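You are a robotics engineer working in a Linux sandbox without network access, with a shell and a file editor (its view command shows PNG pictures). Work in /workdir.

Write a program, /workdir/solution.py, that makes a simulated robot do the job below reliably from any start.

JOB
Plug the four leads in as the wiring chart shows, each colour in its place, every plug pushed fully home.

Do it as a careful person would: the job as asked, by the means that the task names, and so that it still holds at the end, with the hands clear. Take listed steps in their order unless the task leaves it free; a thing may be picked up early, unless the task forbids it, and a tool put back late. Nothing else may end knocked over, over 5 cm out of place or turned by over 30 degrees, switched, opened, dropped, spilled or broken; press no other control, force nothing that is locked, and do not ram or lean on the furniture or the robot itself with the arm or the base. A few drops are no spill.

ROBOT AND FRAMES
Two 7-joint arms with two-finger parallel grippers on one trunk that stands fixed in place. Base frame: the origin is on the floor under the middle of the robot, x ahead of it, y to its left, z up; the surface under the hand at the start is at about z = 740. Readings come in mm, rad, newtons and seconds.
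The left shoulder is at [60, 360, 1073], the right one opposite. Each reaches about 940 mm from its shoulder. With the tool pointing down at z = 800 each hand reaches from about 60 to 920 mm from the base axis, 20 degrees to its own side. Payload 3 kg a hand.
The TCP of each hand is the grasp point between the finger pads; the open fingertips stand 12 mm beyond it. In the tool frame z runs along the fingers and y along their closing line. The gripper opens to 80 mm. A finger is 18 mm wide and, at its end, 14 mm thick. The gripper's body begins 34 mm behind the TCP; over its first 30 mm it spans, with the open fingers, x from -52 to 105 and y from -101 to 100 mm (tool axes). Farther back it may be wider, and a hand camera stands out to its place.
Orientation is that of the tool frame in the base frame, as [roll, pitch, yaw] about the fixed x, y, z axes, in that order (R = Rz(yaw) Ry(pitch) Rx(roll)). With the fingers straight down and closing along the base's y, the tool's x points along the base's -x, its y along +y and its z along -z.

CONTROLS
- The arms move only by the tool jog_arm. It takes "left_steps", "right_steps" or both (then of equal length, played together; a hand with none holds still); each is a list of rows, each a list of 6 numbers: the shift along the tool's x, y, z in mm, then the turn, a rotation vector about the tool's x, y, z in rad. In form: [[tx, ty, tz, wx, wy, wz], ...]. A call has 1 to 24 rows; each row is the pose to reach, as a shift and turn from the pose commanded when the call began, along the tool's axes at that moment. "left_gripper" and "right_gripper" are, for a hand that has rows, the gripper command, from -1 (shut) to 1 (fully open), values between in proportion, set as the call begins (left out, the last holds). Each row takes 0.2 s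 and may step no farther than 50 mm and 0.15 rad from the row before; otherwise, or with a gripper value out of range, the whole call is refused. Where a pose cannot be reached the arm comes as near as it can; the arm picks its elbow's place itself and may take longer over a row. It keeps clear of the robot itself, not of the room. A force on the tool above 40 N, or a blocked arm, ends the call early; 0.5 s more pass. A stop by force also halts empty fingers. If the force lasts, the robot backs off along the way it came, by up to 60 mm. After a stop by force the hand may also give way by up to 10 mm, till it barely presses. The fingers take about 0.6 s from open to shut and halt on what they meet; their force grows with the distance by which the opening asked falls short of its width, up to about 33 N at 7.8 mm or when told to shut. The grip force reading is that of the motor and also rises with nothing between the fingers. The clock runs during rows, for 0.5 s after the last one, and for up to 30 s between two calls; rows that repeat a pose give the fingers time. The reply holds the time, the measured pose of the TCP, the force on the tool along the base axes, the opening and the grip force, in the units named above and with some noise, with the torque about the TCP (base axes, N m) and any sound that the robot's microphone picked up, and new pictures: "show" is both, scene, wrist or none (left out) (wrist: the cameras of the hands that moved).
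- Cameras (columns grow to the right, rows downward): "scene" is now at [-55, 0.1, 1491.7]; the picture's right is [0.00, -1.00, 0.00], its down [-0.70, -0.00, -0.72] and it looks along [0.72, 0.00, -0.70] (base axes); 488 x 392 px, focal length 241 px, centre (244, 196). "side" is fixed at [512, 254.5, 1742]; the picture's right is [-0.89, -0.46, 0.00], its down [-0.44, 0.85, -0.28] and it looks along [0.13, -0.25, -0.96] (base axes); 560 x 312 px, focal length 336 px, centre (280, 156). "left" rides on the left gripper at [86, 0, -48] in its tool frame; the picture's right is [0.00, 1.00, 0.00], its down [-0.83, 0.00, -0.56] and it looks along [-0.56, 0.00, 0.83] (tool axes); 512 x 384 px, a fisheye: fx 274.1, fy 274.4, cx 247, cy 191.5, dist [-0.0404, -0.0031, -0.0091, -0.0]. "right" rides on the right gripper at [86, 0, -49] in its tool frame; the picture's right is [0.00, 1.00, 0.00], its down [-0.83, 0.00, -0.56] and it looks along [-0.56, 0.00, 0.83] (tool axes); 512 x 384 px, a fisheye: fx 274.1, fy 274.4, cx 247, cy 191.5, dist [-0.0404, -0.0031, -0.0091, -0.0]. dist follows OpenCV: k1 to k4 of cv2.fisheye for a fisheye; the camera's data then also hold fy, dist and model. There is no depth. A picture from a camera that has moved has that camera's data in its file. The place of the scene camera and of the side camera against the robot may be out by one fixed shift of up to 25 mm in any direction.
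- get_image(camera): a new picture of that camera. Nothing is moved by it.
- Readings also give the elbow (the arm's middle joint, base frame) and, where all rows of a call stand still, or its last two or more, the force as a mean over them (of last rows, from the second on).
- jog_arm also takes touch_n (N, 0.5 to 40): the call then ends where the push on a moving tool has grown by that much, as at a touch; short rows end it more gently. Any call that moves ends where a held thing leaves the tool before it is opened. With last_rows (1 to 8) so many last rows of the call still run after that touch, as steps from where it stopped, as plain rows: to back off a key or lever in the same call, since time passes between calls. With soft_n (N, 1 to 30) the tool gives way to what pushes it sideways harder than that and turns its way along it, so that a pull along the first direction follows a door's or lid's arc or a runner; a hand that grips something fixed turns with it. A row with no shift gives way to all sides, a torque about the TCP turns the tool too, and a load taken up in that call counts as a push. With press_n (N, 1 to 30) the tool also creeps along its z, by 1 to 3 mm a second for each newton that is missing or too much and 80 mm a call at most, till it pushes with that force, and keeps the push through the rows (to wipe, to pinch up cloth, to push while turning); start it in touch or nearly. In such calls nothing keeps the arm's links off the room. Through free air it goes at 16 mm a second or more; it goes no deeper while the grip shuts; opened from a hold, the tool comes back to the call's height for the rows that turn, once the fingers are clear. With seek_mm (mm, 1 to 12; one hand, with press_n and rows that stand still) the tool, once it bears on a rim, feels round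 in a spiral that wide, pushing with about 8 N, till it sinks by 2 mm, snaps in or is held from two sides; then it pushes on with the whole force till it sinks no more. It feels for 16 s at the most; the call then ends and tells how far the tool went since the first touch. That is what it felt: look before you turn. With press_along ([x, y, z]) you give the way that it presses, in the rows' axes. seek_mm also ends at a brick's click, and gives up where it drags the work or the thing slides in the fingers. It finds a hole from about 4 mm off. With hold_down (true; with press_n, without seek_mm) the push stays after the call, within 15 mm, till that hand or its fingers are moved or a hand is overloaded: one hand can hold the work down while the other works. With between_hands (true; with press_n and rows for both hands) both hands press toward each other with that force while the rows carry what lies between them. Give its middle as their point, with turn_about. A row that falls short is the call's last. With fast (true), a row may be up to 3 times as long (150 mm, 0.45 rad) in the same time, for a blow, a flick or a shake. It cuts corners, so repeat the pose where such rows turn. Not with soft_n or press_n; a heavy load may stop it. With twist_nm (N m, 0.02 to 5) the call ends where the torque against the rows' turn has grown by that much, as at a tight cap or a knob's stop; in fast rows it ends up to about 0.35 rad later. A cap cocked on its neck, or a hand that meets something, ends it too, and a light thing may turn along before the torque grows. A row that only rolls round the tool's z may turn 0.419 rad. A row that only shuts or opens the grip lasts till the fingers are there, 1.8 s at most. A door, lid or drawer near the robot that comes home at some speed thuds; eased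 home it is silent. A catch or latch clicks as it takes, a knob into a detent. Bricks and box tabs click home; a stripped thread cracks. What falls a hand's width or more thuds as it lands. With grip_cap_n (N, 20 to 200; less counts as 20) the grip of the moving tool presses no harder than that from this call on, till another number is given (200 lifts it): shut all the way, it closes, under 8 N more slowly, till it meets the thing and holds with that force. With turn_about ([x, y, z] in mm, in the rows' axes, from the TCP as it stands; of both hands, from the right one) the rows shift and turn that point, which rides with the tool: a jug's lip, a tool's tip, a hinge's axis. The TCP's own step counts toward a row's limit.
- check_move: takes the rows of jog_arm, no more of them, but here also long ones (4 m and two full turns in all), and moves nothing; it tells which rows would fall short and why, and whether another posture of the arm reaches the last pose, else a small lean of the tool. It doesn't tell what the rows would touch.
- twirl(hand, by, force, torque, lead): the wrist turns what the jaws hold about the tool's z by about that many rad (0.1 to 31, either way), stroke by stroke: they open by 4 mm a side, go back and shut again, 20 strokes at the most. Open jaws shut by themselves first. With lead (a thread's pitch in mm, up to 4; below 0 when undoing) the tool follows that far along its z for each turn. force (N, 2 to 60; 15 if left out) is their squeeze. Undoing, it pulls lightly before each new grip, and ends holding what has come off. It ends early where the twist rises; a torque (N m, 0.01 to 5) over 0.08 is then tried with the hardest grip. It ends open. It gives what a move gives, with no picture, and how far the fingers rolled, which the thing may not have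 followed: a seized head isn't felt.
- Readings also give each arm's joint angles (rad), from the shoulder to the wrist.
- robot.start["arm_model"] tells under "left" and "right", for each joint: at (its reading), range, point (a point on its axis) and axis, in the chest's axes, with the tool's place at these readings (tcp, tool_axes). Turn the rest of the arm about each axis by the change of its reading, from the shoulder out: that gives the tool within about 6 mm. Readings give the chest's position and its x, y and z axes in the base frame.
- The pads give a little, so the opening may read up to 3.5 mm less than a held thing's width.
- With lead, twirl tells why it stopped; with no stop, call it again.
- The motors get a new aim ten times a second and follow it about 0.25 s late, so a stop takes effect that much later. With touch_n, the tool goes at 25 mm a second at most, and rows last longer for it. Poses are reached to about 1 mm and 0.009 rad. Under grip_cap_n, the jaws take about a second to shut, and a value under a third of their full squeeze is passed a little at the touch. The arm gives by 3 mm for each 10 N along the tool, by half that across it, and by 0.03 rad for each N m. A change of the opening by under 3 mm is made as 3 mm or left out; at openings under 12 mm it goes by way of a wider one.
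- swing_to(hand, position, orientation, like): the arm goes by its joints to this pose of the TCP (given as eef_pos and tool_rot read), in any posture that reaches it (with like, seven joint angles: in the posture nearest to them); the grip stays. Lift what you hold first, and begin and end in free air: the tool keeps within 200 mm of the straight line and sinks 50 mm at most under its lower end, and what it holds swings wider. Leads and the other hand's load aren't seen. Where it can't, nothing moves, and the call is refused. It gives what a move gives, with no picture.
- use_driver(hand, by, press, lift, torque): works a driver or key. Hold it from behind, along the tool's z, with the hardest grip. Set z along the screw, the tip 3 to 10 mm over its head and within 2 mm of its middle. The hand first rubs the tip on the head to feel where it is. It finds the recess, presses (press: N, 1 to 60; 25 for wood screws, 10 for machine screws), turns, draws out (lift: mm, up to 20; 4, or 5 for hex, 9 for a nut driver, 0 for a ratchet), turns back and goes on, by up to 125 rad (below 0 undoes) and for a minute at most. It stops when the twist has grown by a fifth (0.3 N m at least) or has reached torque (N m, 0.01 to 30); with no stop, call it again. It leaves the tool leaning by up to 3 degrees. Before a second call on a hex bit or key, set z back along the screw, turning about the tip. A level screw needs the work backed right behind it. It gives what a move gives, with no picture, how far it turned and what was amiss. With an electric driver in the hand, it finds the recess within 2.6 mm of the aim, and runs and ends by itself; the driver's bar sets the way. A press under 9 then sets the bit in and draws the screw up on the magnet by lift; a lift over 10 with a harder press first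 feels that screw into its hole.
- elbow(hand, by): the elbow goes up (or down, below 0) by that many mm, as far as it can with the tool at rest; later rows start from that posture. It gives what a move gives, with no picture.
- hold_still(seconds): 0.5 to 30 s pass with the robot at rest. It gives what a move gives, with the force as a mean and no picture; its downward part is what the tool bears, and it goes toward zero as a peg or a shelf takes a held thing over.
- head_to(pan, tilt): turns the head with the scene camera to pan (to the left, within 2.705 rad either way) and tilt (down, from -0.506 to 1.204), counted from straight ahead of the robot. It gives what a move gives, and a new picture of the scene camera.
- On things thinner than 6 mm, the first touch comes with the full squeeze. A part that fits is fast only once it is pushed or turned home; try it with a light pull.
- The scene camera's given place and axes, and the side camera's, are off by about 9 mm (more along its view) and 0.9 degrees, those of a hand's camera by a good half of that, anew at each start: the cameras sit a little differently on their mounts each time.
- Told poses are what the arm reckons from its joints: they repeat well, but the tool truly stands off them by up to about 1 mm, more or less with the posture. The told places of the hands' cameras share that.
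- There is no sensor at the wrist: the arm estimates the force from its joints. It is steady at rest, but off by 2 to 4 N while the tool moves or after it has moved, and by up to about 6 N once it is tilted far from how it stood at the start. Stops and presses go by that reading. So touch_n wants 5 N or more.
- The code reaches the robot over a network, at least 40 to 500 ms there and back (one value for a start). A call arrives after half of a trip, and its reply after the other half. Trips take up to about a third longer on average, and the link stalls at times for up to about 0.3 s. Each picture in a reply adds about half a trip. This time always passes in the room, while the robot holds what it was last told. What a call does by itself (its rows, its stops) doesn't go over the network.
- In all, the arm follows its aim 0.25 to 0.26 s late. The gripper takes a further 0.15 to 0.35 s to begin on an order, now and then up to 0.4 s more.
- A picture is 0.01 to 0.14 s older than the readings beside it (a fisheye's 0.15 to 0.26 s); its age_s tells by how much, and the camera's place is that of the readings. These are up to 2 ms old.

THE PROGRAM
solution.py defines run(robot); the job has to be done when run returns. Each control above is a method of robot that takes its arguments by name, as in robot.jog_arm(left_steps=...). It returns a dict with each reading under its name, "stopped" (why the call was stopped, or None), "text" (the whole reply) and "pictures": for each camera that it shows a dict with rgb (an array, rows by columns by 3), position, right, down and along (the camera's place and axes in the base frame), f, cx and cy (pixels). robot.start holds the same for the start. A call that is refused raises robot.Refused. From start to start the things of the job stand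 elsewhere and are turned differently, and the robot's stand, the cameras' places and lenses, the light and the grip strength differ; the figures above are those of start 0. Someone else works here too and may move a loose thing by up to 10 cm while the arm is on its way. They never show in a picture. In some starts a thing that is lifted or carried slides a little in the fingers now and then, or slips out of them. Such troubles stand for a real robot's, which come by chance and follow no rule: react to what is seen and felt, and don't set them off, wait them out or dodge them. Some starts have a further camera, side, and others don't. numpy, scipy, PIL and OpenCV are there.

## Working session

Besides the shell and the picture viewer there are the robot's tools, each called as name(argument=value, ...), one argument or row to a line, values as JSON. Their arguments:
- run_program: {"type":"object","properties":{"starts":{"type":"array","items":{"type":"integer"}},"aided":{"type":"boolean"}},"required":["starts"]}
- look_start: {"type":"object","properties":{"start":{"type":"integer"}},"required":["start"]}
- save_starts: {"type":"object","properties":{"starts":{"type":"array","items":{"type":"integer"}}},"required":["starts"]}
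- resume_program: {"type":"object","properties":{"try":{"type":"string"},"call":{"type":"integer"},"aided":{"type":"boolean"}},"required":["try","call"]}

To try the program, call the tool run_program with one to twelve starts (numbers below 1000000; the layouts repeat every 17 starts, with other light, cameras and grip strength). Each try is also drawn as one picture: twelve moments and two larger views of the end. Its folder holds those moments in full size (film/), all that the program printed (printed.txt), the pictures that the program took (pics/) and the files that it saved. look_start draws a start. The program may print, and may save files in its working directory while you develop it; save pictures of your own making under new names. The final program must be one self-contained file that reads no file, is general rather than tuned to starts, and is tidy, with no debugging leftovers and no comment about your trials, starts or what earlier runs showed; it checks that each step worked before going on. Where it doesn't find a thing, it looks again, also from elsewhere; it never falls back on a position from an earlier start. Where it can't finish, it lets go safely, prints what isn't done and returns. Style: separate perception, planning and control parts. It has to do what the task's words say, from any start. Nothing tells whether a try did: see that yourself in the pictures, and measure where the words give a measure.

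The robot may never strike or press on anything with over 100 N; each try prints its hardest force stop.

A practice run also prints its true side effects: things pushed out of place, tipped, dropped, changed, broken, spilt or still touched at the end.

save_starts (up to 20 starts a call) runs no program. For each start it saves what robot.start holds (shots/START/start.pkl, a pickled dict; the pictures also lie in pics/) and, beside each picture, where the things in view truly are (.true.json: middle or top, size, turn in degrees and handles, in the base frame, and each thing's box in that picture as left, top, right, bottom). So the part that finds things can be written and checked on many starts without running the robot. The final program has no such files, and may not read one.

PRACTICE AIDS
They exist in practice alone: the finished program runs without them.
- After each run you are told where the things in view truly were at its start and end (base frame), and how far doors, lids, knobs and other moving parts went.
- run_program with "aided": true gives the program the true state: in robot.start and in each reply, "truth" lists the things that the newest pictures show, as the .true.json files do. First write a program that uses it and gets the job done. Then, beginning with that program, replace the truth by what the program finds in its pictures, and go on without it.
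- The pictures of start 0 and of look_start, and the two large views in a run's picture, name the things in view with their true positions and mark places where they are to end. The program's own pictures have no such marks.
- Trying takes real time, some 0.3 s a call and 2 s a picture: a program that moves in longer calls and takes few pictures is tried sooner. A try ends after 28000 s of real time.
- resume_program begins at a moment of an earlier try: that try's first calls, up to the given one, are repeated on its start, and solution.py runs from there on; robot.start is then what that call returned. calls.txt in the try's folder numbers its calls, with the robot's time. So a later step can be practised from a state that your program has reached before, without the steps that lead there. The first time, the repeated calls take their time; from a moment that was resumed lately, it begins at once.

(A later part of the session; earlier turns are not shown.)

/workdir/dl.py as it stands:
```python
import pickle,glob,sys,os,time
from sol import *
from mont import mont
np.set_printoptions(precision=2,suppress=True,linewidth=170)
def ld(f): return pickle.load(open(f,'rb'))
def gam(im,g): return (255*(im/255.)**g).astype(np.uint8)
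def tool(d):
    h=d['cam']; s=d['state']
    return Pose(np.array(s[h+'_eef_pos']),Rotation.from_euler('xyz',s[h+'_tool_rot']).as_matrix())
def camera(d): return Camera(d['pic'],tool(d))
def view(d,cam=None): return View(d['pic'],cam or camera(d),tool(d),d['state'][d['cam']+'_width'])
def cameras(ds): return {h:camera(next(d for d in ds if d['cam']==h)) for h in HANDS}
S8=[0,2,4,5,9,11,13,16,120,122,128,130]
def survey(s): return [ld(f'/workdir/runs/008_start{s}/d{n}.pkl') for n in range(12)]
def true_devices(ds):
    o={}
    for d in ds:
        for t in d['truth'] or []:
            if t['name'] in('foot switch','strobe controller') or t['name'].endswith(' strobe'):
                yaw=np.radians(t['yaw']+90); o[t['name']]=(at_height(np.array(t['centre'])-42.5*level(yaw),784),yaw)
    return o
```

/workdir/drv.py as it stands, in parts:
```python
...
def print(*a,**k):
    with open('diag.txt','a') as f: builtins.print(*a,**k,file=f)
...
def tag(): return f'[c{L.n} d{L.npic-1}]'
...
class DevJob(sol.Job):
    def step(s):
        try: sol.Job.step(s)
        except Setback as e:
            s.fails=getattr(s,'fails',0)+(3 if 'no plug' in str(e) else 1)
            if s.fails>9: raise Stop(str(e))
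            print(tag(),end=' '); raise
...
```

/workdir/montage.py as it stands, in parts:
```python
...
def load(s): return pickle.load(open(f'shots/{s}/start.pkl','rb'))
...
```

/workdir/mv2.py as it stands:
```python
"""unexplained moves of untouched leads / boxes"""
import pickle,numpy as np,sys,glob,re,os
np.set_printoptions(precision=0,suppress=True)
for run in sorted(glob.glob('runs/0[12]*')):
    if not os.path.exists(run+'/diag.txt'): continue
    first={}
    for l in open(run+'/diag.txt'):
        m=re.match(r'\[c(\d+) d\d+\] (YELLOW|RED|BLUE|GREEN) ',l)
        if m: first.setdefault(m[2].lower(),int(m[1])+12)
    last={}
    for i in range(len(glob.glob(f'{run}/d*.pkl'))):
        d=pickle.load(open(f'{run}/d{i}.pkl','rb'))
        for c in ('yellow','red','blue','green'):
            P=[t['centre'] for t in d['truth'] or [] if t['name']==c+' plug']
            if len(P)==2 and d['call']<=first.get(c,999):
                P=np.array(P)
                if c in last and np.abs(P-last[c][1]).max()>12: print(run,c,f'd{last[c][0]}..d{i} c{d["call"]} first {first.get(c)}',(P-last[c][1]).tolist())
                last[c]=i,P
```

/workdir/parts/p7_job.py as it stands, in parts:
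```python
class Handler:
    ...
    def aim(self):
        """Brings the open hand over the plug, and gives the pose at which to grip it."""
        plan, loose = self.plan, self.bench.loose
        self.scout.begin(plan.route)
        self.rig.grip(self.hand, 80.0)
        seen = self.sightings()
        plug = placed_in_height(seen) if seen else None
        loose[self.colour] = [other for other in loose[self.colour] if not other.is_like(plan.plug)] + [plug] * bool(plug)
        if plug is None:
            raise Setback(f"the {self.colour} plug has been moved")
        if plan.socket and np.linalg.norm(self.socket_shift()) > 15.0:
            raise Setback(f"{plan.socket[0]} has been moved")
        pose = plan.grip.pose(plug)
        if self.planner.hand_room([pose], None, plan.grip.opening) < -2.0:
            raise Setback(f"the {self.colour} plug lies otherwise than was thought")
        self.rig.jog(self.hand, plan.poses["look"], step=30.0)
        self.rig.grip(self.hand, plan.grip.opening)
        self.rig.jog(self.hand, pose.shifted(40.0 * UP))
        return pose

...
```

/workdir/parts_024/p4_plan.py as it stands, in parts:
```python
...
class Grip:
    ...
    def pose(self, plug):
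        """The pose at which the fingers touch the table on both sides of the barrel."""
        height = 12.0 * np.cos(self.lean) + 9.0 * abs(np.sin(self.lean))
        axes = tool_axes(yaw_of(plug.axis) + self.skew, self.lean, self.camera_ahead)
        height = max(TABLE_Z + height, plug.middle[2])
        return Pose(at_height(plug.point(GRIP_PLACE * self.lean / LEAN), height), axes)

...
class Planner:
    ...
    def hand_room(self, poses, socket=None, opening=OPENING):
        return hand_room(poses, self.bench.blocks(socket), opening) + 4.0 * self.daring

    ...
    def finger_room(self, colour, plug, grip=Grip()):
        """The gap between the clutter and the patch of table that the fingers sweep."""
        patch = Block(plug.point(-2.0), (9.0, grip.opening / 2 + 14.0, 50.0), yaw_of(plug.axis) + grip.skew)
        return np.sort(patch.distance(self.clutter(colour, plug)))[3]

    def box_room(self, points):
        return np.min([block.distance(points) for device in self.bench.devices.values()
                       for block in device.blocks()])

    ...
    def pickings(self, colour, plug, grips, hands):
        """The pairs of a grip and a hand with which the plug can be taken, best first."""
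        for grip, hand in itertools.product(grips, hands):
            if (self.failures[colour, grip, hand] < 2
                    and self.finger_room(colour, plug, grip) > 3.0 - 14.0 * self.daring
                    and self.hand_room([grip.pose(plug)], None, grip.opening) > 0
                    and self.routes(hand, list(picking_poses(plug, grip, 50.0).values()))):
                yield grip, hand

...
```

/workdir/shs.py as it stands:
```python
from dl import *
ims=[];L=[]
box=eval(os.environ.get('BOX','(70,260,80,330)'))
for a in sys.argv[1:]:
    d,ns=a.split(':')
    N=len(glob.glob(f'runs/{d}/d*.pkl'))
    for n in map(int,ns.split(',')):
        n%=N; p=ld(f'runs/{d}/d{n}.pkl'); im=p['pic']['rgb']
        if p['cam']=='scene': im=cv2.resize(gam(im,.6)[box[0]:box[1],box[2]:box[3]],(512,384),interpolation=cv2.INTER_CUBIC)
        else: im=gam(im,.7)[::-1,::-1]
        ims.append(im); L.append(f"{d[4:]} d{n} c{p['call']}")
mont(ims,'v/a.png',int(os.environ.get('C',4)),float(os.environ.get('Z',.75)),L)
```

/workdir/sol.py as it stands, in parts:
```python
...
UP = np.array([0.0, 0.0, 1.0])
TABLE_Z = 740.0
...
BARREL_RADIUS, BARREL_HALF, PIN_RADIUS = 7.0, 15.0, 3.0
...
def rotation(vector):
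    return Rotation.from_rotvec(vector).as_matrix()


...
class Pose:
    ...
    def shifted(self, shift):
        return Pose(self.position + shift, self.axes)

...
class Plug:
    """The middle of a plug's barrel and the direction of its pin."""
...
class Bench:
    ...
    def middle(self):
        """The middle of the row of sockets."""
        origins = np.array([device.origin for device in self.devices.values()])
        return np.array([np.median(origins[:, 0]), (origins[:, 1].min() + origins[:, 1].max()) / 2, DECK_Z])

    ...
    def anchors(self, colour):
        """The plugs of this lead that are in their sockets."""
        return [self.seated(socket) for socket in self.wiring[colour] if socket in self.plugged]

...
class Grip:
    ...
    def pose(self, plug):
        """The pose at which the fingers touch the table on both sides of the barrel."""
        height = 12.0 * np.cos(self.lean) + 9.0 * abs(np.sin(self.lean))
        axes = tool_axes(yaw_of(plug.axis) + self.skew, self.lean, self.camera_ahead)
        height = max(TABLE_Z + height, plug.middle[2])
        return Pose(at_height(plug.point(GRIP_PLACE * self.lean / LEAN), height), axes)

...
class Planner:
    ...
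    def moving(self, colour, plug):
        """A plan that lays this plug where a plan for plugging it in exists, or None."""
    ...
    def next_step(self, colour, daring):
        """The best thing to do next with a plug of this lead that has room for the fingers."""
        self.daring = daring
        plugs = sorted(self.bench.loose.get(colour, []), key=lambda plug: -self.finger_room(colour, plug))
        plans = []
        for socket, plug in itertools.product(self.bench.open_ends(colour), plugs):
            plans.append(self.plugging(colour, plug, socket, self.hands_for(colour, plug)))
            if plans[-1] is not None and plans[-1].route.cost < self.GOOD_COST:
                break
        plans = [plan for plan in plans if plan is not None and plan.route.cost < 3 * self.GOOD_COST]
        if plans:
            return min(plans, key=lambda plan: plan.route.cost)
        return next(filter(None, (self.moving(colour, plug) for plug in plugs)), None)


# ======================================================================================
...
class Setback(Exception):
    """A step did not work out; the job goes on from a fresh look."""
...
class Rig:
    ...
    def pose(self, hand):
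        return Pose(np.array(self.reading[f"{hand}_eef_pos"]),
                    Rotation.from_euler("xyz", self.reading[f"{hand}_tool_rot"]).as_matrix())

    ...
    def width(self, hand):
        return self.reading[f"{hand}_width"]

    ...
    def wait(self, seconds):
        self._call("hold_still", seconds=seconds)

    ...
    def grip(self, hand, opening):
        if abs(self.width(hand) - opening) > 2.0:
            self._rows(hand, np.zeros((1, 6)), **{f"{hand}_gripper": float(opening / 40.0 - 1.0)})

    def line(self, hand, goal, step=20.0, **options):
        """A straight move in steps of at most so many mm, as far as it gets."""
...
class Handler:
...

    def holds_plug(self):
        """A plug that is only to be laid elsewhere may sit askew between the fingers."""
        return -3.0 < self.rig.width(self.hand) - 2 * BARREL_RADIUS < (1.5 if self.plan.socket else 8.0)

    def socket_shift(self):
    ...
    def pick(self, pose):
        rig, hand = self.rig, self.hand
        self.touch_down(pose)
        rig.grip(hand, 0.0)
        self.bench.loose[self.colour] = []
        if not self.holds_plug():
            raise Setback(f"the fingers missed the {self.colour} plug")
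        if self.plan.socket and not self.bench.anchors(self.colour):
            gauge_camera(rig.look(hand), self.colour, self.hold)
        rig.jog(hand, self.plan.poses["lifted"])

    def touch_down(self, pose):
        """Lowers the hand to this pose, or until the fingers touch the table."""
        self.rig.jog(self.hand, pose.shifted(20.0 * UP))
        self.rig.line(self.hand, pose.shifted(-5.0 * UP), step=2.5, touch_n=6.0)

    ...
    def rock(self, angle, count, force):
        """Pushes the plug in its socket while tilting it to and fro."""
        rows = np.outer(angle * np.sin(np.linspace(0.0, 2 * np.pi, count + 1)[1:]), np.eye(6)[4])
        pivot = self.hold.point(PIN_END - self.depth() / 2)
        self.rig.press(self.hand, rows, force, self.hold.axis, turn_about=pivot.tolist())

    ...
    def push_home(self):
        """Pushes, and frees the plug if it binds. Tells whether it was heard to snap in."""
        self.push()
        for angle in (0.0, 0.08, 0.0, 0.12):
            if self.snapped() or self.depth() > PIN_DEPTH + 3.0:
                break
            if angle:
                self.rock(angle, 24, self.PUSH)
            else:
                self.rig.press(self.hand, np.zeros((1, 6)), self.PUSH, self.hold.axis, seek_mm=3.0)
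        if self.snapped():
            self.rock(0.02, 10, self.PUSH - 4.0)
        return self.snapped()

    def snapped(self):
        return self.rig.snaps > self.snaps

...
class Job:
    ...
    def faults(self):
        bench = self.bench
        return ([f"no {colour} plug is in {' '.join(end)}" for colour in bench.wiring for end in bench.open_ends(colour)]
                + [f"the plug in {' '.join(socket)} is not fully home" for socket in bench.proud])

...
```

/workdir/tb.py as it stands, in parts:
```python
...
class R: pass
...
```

```bash
cd /workdir && python3 mv2.py | grep "02[45]"; python3 - <<'E'
def sub(p,a,b,n=1):
    s=open(p).read(); assert s.count(a)>=1,(p,a); open(p,'w').write(s.replace(a,b))
sub('parts/p7_job.py','''self.rig.line(self.hand, pose.shifted(-5.0 * UP), step=2.5, touch_n=6.0)''','''self.rig.line(self.hand, pose.shifted(-2.0 * UP), step=2.0, touch_n=6.0)''')
sub('parts/p7_job.py','''        if self.snapped():
            self.rock(0.02''','''        if self.snapped() and not self.rig.reading["stopped"]:
            self.rock(0.02''')
sub('parts/p7_job.py','''    def holds_plug(self):
        """A plug that is only to be laid elsewhere may sit askew between the fingers."""
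        return -3.0 < self.rig.width(self.hand) - 2 * BARREL_RADIUS < (1.5 if self.plan.socket else 8.0)
''','''    def holds_plug(self, askew=False):
        return -3.0 < self.rig.width(self.hand) - 2 * BARREL_RADIUS < (8.0 if askew else 1.5)
''')
sub('parts/p7_job.py','''        if not self.holds_plug():
            raise Setback(f"the fingers missed the {self.colour} plug")
        if self.plan.socket and not self.bench.anchors(self.colour):
''','''        if not self.holds_plug(askew=True):
            raise Setback(f"the fingers missed the {self.colour} plug")
        if self.holds_plug() and self.plan.socket and not self.bench.anchors(self.colour):
''')
sub('parts/p7_job.py','''                if not self.holds_plug():
                    raise Setback(f"the {self.colour} plug has slipped from the fingers")

    def set_down''','''                if not self.holds_plug(askew=True):
                    raise Setback(f"the {self.colour} plug has slipped from the fingers")

    def set_down''')
sub('parts/p4_plan.py','''        plans = [plan for plan in plans if plan is not None and plan.route.cost < 3 * self.GOOD_COST]
        if plans:
            return min(plans, key=lambda plan: plan.route.cost)
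        return next(filter(None, (self.moving(colour, plug) for plug in plugs)), None)''','''        plans = [plan for plan in plans if plan is not None and plan.route.cost < 3 * self.GOOD_COST]
        best = min(plans, key=lambda plan: plan.route.cost, default=None)
        may_trail = self.bench.anchors(colour) and all(own != colour for own, _ in self.laid)
        if best is None or may_trail and best.route.cost > self.GOOD_COST:
            return next(filter(None, (self.moving(colour, plug) for plug in plugs)), best)
        return best''')
E
cat > drvf.py <<'E'
"""fault injection on top of drv"""
import drv, sol, pickle, numpy as np
from sol import *
from drv import print, tag
# by start: list of (number of the handler run, phase)
def run(robot):
    import os,json
    s=int(os.getcwd().split('start')[-1]) if 'start' in os.getcwd() else None
    k=int(open('/workdir/fk.txt').read()); open('/workdir/fk.txt','w').write(str(k+1))
    F=json.load(open('/workdir/faults.json')); faults=F[k%len(F)]; print('faults',faults,os.getcwd())
    H=sol.Handler
    class FH(H):
        def drop(s,phase):
            key=('B' if s.bench.anchors(s.colour) else 'A')+':'+phase
            if s.plan.socket and key in faults:
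                faults.remove(key); print(tag(),'DROP',key); s.rig.grip(s.hand,24.0); s.rig.wait(1.0); s.rig.grip(s.hand,0.0)
        def pick(s,pose):
            H.pick(s,pose); s.drop('lifted')
        def carry(s):
            f=s.rig.follow
            def follow(route,until):
                f(route,until)
                for n,p in s.plan.poses.items():
                    if p is until and n!='sight': s.drop(n)
            s.rig.follow=follow
            try: H.carry(s)
            finally: s.rig.follow=f
        def sight(s):
            s.drop('sight'); H.sight(s); s.drop('nearest')
    sol.Handler=FH
    S=sol.Scout
    class FS(S):
        def survey(s):
            S.survey(s); b=s.bench
            for f in faults:
                if isinstance(f,list):
                    n,dx,dy,r=f; d=np.array([dx,dy,0.]); R=rotation(UP*r)
                    if n in b.devices: b.devices[n].origin=b.devices[n].origin+d; b.devices[n].yaw+=r
                    else:
                        c=b.cords[n].mean(0); b.cords[n]=(b.cords[n]-c)@R.T+c+d; b.loose[n]=[Plug(R@(p.middle-c)+c+d,R@p.axis) for p in b.loose[n]]
    sol.Scout=FS
    try: drv.run(robot)
    finally: sol.Handler=H; sol.Scout=S
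E
cat use_drv.sh; cat build.py
```

```text
runs/024_start19 yellow d41..d42 c216 first 263 [[-13.0, 2.0, 0.0], [0.0, 0.0, 0.0]]
runs/025_start2703 blue d21..d22 c92 first 336 [[38.0, 86.0, 0.0], [0.0, 0.0, 0.0]]
runs/025_start3709 green d28..d29 c129 first 289 [[-14.0, -148.0, 0.0], [-65.0, -186.0, 0.0]]
runs/025_start6717 yellow d35..d36 c179 first 227 [[-124.0, -175.0, 9.0], [-116.0, -38.0, 0.0]]
cd /workdir && python3 build.py && printf 'import sys\nsys.path.insert(0,"/workdir")\nfrom drv import run\n' > solution.py && python3 -c "import drv"
import glob,sys
src=''.join(open(f).read() for f in sorted(glob.glob('/workdir/parts/p*.py')))
open('/workdir/sol.py','w').write(src)
if len(sys.argv)>1: open('/workdir/solution.py','w').write(src)
```

```bash
cd /workdir && grep -v "^   [sep]" runs/025_start3709/diag.txt | cut -c1-130 | head -14; grep -v "^   [sep]" runs/025_start6717/diag.txt | cut -c1-130 | sed -n 6,16p; python3 shs.py 025_start3709:25,28,29,33 025_start6717:32,35,36,40
```

```text
[c35 d11] wiring ok True True
[c35 d11] YELLOW lean 0.79 skew 0.00 ('PEDAL', 'OUT') left cost 1.3 yaw -0.60 daring 0.0 t 66.7
   aim [c43 d13] err along 1.0 across 0.7 up 0.0 yaw 0 tilt 90
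[c72 d19] YELLOW lean 0.79 skew -0.50 ('CONTROL', 'PEDAL') left cost 1.2 yaw -0.15 daring 0.0 t 128.3
   aim [c80 d21] err along 0.2 across 0.3 up 1.0 yaw 9 tilt 81 rel [-144.  -40.] dir 146
[c102 d25] RED lean 0.79 skew -0.25 ('CONTROL', 'OUT') left cost 2.4 yaw -0.00 daring 0.0 t 175.1
   aim [c113 d27] err along 1.8 across 0.4 up 0.0 yaw -0 tilt 90
[c144 d33] RED lean 0.65 skew 0.00 ('STROBE 1', 'IN') left cost 1.1 yaw -0.15 daring 0.0 t 249.9
   aim [c152 d35] err along 0.1 across 0.9 up -8.1 yaw 7 tilt 81 rel [-125.  -74.] dir 170
[c173 d39] BLUE lean 0.79 skew 0.00 ('STROBE 1', 'LINK') right cost 1.5 yaw 0.45 daring 0.0 t 294.9
   aim [c188 d41] err along 0.0 across -0.3 up -8.3 yaw -1 tilt 90
[c220 d47] BLUE lean -0.30 skew 0.00 ('move', False, array([-229.,  -88.])) left cost 0.1 yaw -0.03 daring 0.0 t 375.7
   aim [c232 d49] err along 0.8 across -0.2 up 0.0 yaw -0 tilt 90 rel [-104.   57.] dir -152
[c245 d50] BLUE lean 0.79 skew 0.00 ('STROBE 2', 'IN') right cost 0.5 yaw 0.15 daring 0.0 t 420.1
[c107 d25] BLUE lean 0.79 skew 0.25 ('STROBE 1', 'LINK') right cost 1.3 yaw 0.60 daring 0.0 t 170.7
   aim [c120 d27] err along 0.2 across 0.8 up 0.0 yaw 1 tilt 90
[c152 d33] BLUE lean -0.30 skew 0.00 ('move', False, array([-227.,  -50.])) left cost 0.1 yaw -0.58 daring 0.0 t 239.9
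   aim [c164 d35] err along -0.2 across 0.3 up 0.0 yaw -1 tilt 88 rel [-103.  137.] dir 169
[c179 d36] BLUE lean 0.79 skew 0.00 ('STROBE 2', 'IN') right cost 1.3 yaw 0.15 daring 0.0 t 288.1
   aim [c192 d38] err along -0.8 across -1.3 up -16.0 yaw -4 tilt 90 rel [-163.  -20.] dir -137
[c215 d42] YELLOW lean 0.79 skew 0.00 ('PEDAL', 'OUT') left cost 1.2 yaw -0.60 daring 0.0 t 350.1
   aim [c228 d44] err along 2.0 across -0.6 up 0.0 yaw -1 tilt 90
[c257 d50] YELLOW lean -0.30 skew 0.00 ('move', False, array([-233.,   83.])) left cost 0.2 yaw -0.34 daring 0.0 t 414.0
   aim [c266 d52] err along -1.7 across -0.0 up 1.0 yaw 20 tilt 81 rel [-67.  42.] dir 97
[c279 d53] YELLOW lean 0.52 skew 0.25 ('CONTROL', 'PEDAL') left cost 0.9 yaw -0.60 daring 0.0 t 449.8
```

View /workdir/v/a.png

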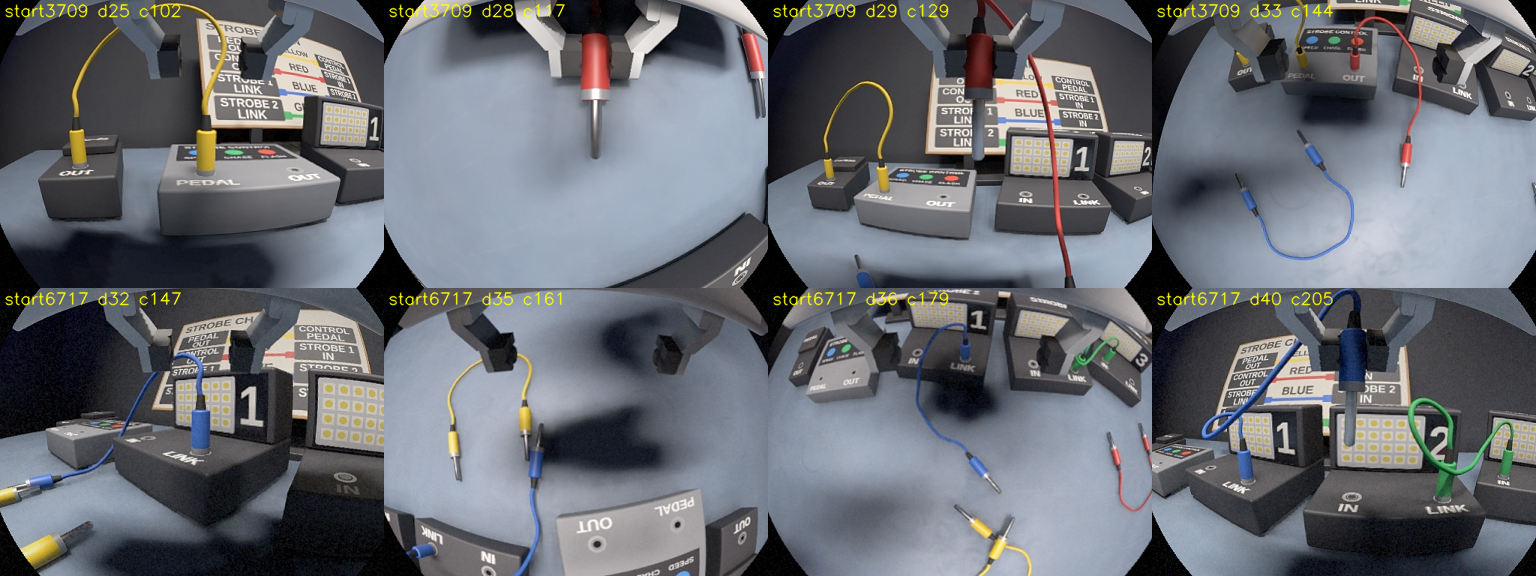

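```bash
cd /workdir && python3 - <<'E'
def sub(p,a,b,n=1):
    s=open(p).read(); assert s.count(a)>=1,(p,a); open(p,'w').write(s.replace(a,b))
sub('parts/p4_plan.py','height = max(TABLE_Z + height, plug.middle[2])','height = max(TABLE_Z + height, plug.middle[2] - 7.0)')
sub('parts/p4_plan.py','''            if (self.failures[colour, grip, hand] < 2
                    and self.finger_room(colour, plug, grip) > 3.0 - 14.0 * self.daring
                    and self.hand_room([grip.pose(plug)], None, grip.opening) > 0
                    and self.routes''','''            if (self.failures[colour, grip, hand] < 2 and self.can_grip(colour, plug, grip)
                    and self.routes''')
sub('parts/p4_plan.py','''    def box_room(self''','''    def can_grip(self, colour, plug, grip, slack=0.0):
        """Whether the fingers and the hand have room for this grip."""
        return (self.finger_room(colour, plug, grip) + 2.0 * slack > 3.0 - 14.0 * self.daring
                and self.hand_room([grip.pose(plug)], None, grip.opening) + slack > 0)

    def box_room(self''')
sub('parts/p7_job.py','''        pose = plan.grip.pose(plug)
        if self.planner.hand_room([pose], None, plan.grip.opening) < -2.0:
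            raise Setback(f"the {self.colour} plug lies otherwise than was thought")
''','''        if not self.planner.can_grip(self.colour, plug, plan.grip, slack=2.0):
            raise Setback(f"the {self.colour} plug lies otherwise than was thought")
        pose = plan.grip.pose(plug)
''')
sub('drvf.py','''    import os,json
    s=int(os.getcwd().split('start')[-1]) if 'start' in os.getcwd() else None
    k=int(open('/workdir/fk.txt').read()); open('/workdir/fk.txt','w').write(str(k+1))
    F=json.load(open('/workdir/faults.json')); faults=F[k%len(F)]; print('faults',faults,os.getcwd())
''','''    import json,random
    R_=random.Random(int(robot.start['pictures']['left']['rgb'].sum()))
    faults=[R_.choice(g) for g in json.load(open('/workdir/faults.json'))]; print('faults',faults)
''')
E
cat > faults.json <<'E'
[["A:raised","A:carried","A:sight","A:nearest"],["B:lifted","B:sight","B:nearest","B:nearest"],
 [["RED",-60,70,0.3],["BLUE",50,-70,-0.4],["GREEN",-80,-50,0.5],["YELLOW",-30,90,0.0]],
 [["PEDAL",30,60,0.2],["STROBE 3",-30,-70,0.25],["CONTROL",60,0,0.1],["STROBE 1",-50,0,-0.2]]]
E
sed -i 's/if s.fails>9/if s.fails>11/' drv.py
bash use_drv.sh; sed -i 's/from drv import/from drvf import/' solution.py; python3 -c "import drvf"; cat solution.py; python3 -c "
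print([s%17 for s in (206,208,210,212,214,216)])"
```

```text
import sys
sys.path.insert(0,"/workdir")
from drvf import run
[2, 4, 6, 8, 10, 12]
```

run_program(
  starts=[207,209,210,212,214,216],
  aided=true,
)

```text
start 207: the program ran to its end; ended at 783 s after 476 calls; force stops 3, the hardest at 63 N; side effects: none; picture: runs/026_start207/film.png
truly, at the start (base frame, mm): yellow lead middle [512.0, 23.0, 743.0]; yellow plug middle [558.0, 126.0, 747.0], turned -56.0 degrees; yellow plug middle [625.0, 26.0, 747.0], turned -56.0 degrees; red lead middle [490.0, -270.0, 744.0]; red plug middle [596.0, -232.0, 747.0], turned -104.0 degrees; red plug middle [570.0, -349.0, 747.0], turned -102.0 degrees; blue lead middle [501.0, 229.0, 743.0]; blue plug middle [543.0, 334.0, 747.0], turned -54.0 degrees; blue plug middle [614.0, 237.0, 747.0], turned -54.0 degrees; green lead middle [482.0, -161.0, 745.0]; green plug middle [517.0, -54.0, 747.0], turned -51.0 degrees; green plug middle [594.0, -147.0, 747.0], turned -50.0 degrees; second strobe middle [752.0, -165.0, 799.0], turned -90.0 degrees; strobe controller middle [778.0, 209.0, 762.0], turned -95.0 degrees; foot switch middle [805.0, 373.0, 768.0], turned -80.0 degrees; first strobe middle [767.0, 19.0, 799.0], turned -105.0 degrees
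truly, at the end (base frame, mm): yellow lead middle [784.0, 289.0, 854.0]; yellow plug middle [739.0, 253.0, 792.0], turned 112.0 degrees; yellow plug middle [763.0, 366.0, 792.0], turned -114.0 degrees; red lead middle [707.0, 105.0, 870.0]; red plug middle [737.0, 69.0, 792.0], turned 156.0 degrees; red plug middle [731.0, 174.0, 792.0], turned 41.0 degrees; blue lead middle [714.0, -37.0, 831.0]; blue plug middle [716.0, -8.0, 792.0], turned 115.0 degrees; blue plug middle [710.0, -125.0, 792.0], turned 22.0 degrees; green lead middle [719.0, -265.0, 887.0]; green plug middle [738.0, -304.0, 792.0], turned 163.0 degrees; green plug middle [710.0, -205.0, 792.0], turned 51.0 degrees
Setback: the YELLOW plug has been moved
Setback: the YELLOW plug does not sit well in the fingers
Setback: the RED plug has slipped from the fingers
All leads are plugged in as the chart shows.
DONE 8 t 783.3 calls 475 pics 93

start 209: the program ran to its end; ended at 1443 s after 861 calls; force stops 1, the hardest at 40 N; side effects: strobe tipped; strobe tipped; picture: runs/026_start209/film.png
truly, at the start (base frame, mm): yellow lead middle [445.0, 171.0, 743.0]; yellow plug middle [530.0, 245.0, 747.0], turned -81.0 degrees; yellow plug middle [549.0, 126.0, 747.0], turned -81.0 degrees; red lead middle [526.0, -300.0, 743.0]; red plug middle [623.0, -242.0, 747.0], turned -91.0 degrees; red plug middle [620.0, -362.0, 747.0], turned -91.0 degrees; blue lead middle [479.0, 380.0, 743.0]; blue plug middle [575.0, 439.0, 747.0], turned -91.0 degrees; blue plug middle [574.0, 319.0, 747.0], turned -91.0 degrees; green lead middle [508.0, -14.0, 743.0]; green plug middle [621.0, -28.0, 747.0], turned -129.0 degrees; green plug middle [545.0, -121.0, 747.0], turned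 -129.0 degrees; second strobe middle [778.0, -96.0, 799.0], turned -91.0 degrees; third strobe middle [752.0, -283.0, 799.0], turned -91.0 degrees; first strobe middle [751.0, 73.0, 799.0], turned -89.0 degrees; strobe controller middle [744.0, 272.0, 762.0], turned -85.0 degrees
truly, at the end (base frame, mm): yellow lead middle [724.0, 367.0, 888.0]; yellow plug middle [693.0, 338.0, 792.0], turned 92.0 degrees; yellow plug middle [736.0, 430.0, 792.0], turned 53.0 degrees; red lead middle [769.0, 204.0, 844.0]; red plug middle [802.0, 143.0, 860.0], turned 68.0 degrees; blue lead middle [754.0, 50.0, 865.0]; blue plug middle [658.0, 155.0, 855.0], turned 63.0 degrees; blue plug middle [782.0, 65.0, 860.0], turned 69.0 degrees; green lead middle [713.0, -32.0, 850.0]; green plug middle [624.0, 83.0, 855.0], turned 63.0 degrees; green plug middle [702.0, -138.0, 793.0], turned -17.0 degrees; third strobe middle [705.0, -197.0, 799.0], turned -134.0 degrees
Setback: the GREEN plug has slipped from the fingers
Setback: the BLUE plug has slipped from the fingers
Setback: the GREEN plug lies otherwise than was thought
Setback: no plug can be taken
Setback: no plug can be taken
Setback: the BLUE plug has been moved
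STOP no plug can be taken
DONE 4 t 1442.4 calls 860 pics 208

start 210: the program ran to its end; ended at 811 s after 506 calls; force stops 1, the hardest at 40 N; side effects: none; picture: runs/026_start210/film.png
truly, at the start (base frame, mm): yellow lead middle [529.0, 96.0, 743.0]; yellow plug middle [641.0, 85.0, 747.0], turned -127.0 degrees; yellow plug middle [568.0, -10.0, 747.0], turned -127.0 degrees; red lead middle [539.0, -320.0, 743.0]; red plug middle [649.0, -295.0, 747.0], turned -109.0 degrees; red plug middle [609.0, -409.0, 747.0], turned -109.0 degrees; blue lead middle [541.0, 221.0, 743.0]; blue plug middle [600.0, 318.0, 747.0], turned -64.0 degrees; blue plug middle [653.0, 210.0, 747.0], turned -64.0 degrees; green lead middle [543.0, -179.0, 743.0]; green plug middle [620.0, -97.0, 747.0], turned -75.0 degrees; green plug middle [651.0, -213.0, 747.0], turned -75.0 degrees; strobe controller middle [802.0, 158.0, 762.0], turned -100.0 degrees; foot switch middle [827.0, 313.0, 768.0], turned -81.0 degrees; first strobe middle [814.0, -32.0, 799.0], turned -95.0 degrees
truly, at the end (base frame, mm): yellow lead middle [794.0, 247.0, 885.0]; yellow plug middle [767.0, 205.0, 792.0], turned 127.0 degrees; yellow plug middle [785.0, 307.0, 792.0], turned 54.0 degrees; red lead middle [748.0, 98.0, 826.0]; red plug middle [753.0, 126.0, 792.0], turned 123.0 degrees; red plug middle [775.0, 12.0, 792.0], turned 82.0 degrees; blue lead middle [763.0, -91.0, 831.0]; blue plug middle [768.0, -68.0, 792.0], turned 117.0 degrees; blue plug middle [759.0, -176.0, 792.0], turned 37.0 degrees; green lead middle [753.0, -285.0, 831.0]; green plug middle [760.0, -256.0, 792.0], turned 126.0 degrees; green plug middle [768.0, -372.0, 792.0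], turned 70.0 degrees
Setback: the YELLOW plug has slipped from the fingers
Setback: the RED plug has slipped from the fingers
Setback: no plug can be taken
All leads are plugged in as the chart shows.
DONE 8 t 811.1 calls 505 pics 102

start 212: the program ran to its end; ended at 777 s after 502 calls; force stops 0; side effects: none; picture: runs/026_start212/film.png
truly, at the start (base frame, mm): yellow lead middle [490.0, 117.0, 743.0]; yellow plug middle [603.0, 124.0, 747.0], turned -118.0 degrees; yellow plug middle [546.0, 19.0, 747.0], turned -118.0 degrees; red lead middle [435.0, -366.0, 743.0]; red plug middle [520.0, -292.0, 747.0], turned -81.0 degrees; red plug middle [538.0, -411.0, 747.0], turned -81.0 degrees; blue lead middle [512.0, 252.0, 743.0]; blue plug middle [593.0, 331.0, 747.0], turned -78.0 degrees; blue plug middle [618.0, 214.0, 747.0], turned -78.0 degrees; green lead middle [482.0, -82.0, 743.0]; green plug middle [593.0, -60.0, 747.0], turned -111.0 degrees; green plug middle [550.0, -173.0, 747.0], turned -111.0 degrees; second strobe middle [735.0, -154.0, 799.0], turned -86.0 degrees; third strobe middle [789.0, -342.0, 799.0], turned -95.0 degrees; foot switch middle [761.0, 363.0, 768.0], turned -92.0 degrees; strobe controller middle [768.0, 219.0, 762.0], turned -95.0 degrees
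truly, at the end (base frame, mm): yellow lead middle [718.0, 298.0, 883.0]; yellow plug middle [729.0, 263.0, 792.0], turned 155.0 degrees; yellow plug middle [719.0, 364.0, 792.0], turned 58.0 degrees; red lead middle [727.0, 156.0, 832.0]; red plug middle [722.0, 184.0, 792.0], turned 128.0 degrees; red plug middle [742.0, 68.0, 792.0], turned 32.0 degrees; blue lead middle [716.0, 12.0, 803.0]; blue plug middle [740.0, -12.0, 792.0], turned 92.0 degrees; blue plug middle [642.0, -76.0, 749.0], turned 123.0 degrees; green lead middle [701.0, -225.0, 852.0]; green plug middle [695.0, -197.0, 792.0], turned 140.0 degrees; green plug middle [751.0, -299.0, 792.0], turned 65.0 degrees; first strobe middle [783.0, 27.0, 799.0], turned -92.0 degrees; second strobe middle [735.0, -154.0, 799.0], turned -86.0 degrees; strobe controller middle [768.0, 220.0, 762.0], turned -95.0 degrees; wiring chart middle [943.0, 10.0, 882.0], turned -90.0 degrees
Setback: the GREEN plug has been moved
Setback: the GREEN plug has slipped from the fingers
Setback: the BLUE plug has been moved
Setback: no plug can be taken
Setback: no plug can be taken
STOP no plug can be taken
DONE 7 t 776.4 calls 501 pics 102

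start 214: the program ran to its end; ended at 1039 s after 555 calls; force stops 0; side effects: none; picture: runs/026_start214/film.png
truly, at the start (base frame, mm): yellow lead middle [552.0, 20.0, 743.0]; yellow plug middle [638.0, 93.0, 747.0], turned -81.0 degrees; yellow plug middle [656.0, -26.0, 747.0], turned -81.0 degrees; red lead middle [521.0, -300.0, 743.0]; red plug middle [634.0, -304.0, 747.0], turned -124.0 degrees; red plug middle [567.0, -403.0, 747.0], turned -124.0 degrees; blue lead middle [507.0, 267.0, 743.0]; blue plug middle [618.0, 291.0, 747.0], turned -110.0 degrees; blue plug middle [577.0, 178.0, 747.0], turned -110.0 degrees; green lead middle [485.0, -118.0, 743.0]; green plug middle [589.0, -71.0, 747.0], turned -98.0 degrees; green plug middle [572.0, -190.0, 747.0], turned -98.0 degrees; foot switch middle [813.0, 321.0, 768.0], turned -85.0 degrees; strobe controller middle [821.0, 171.0, 762.0], turned -92.0 degrees; second strobe middle [822.0, -204.0, 799.0], turned -83.0 degrees; third strobe middle [826.0, -409.0, 799.0], turned -93.0 degrees
truly, at the end (base frame, mm): yellow lead middle [779.0, 253.0, 888.0]; yellow plug middle [780.0, 212.0, 792.0], turned 155.0 degrees; yellow plug middle [770.0, 316.0, 792.0], turned 53.0 degrees; red lead middle [809.0, 71.0, 874.0]; red plug middle [777.0, 23.0, 792.0], turned 141.0 degrees; red plug middle [777.0, 132.0, 792.0], turned 53.0 degrees; blue lead middle [772.0, -121.0, 888.0]; blue plug middle [774.0, -170.0, 792.0], turned 137.0 degrees; blue plug middle [768.0, -56.0, 792.0], turned 50.0 degrees; green lead middle [767.0, -280.0, 833.0]; green plug middle [784.0, -249.0, 792.0], turned 128.0 degrees; green plug middle [786.0, -367.0, 792.0], turned 89.0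 degrees
Setback: PEDAL has been moved
Setback: the RED plug has slipped from the fingers
Setback: the GREEN plug has slipped from the fingers
Setback: the YELLOW plug has been moved
Setback: the RED plug lies otherwise than was thought
Setback: the RED plug lies otherwise than was thought
All leads are plugged in as the chart shows.
DONE 8 t 1038.6 calls 554 pics 109

start 216: the program ran to its end; ended at 1045 s after 549 calls; force stops 1, the hardest at 40 N; side effects: none; picture: runs/026_start216/film.png
truly, at the start (base frame, mm): yellow lead middle [508.0, 25.0, 743.0]; yellow plug middle [582.0, 111.0, 747.0], turned -73.0 degrees; yellow plug middle [618.0, -4.0, 747.0], turned -73.0 degrees; red lead middle [446.0, -316.0, 743.0]; red plug middle [517.0, -229.0, 747.0], turned -71.0 degrees; red plug middle [556.0, -342.0, 747.0], turned -71.0 degrees; blue lead middle [475.0, 285.0, 743.0]; blue plug middle [585.0, 310.0, 747.0], turned -109.0 degrees; blue plug middle [545.0, 196.0, 747.0], turned -109.0 degrees; green lead middle [483.0, -129.0, 743.0]; green plug middle [575.0, -63.0, 747.0], turned -86.0 degrees; green plug middle [583.0, -183.0, 747.0], turned -86.0 degrees; second strobe middle [749.0, -168.0, 799.0], turned -102.0 degrees; strobe controller middle [783.0, 218.0, 762.0], turned -90.0 degrees; third strobe middle [757.0, -359.0, 799.0], turned -99.0 degrees; foot switch middle [785.0, 375.0, 768.0], turned -82.0 degrees
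truly, at the end (base frame, mm): yellow lead middle [778.0, 304.0, 853.0]; yellow plug middle [741.0, 258.0, 792.0], turned 162.0 degrees; yellow plug middle [742.0, 369.0, 792.0], turned -76.0 degrees; red lead middle [735.0, 110.0, 888.0]; red plug middle [732.0, 60.0, 792.0], turned 130.0 degrees; red plug middle [741.0, 178.0, 792.0], turned 42.0 degrees; blue lead middle [724.0, -37.0, 832.0]; blue plug middle [733.0, -20.0, 792.0], turned 118.0 degrees; blue plug middle [716.0, -120.0, 792.0], turned 38.0 degrees; green lead middle [707.0, -265.0, 887.0]; green plug middle [721.0, -313.0, 792.0], turned 142.0 degrees; green plug middle [699.0, -198.0, 792.0], turned 59.0 degrees
Setback: the YELLOW plug does not sit well in the fingers
Setback: the GREEN plug has slipped from the fingers
Setback: the fingers missed the BLUE plug
Setback: the fingers missed the BLUE plug
Setback: the BLUE plug lies otherwise than was thought
Setback: the fingers missed the BLUE plug
Setback: the hand has no room at STROBE 2 IN
Setback: the fingers missed the RED plug
All leads are plugged in as the chart shows.
DONE 8 t 1044.5 calls 548 pics 105
```

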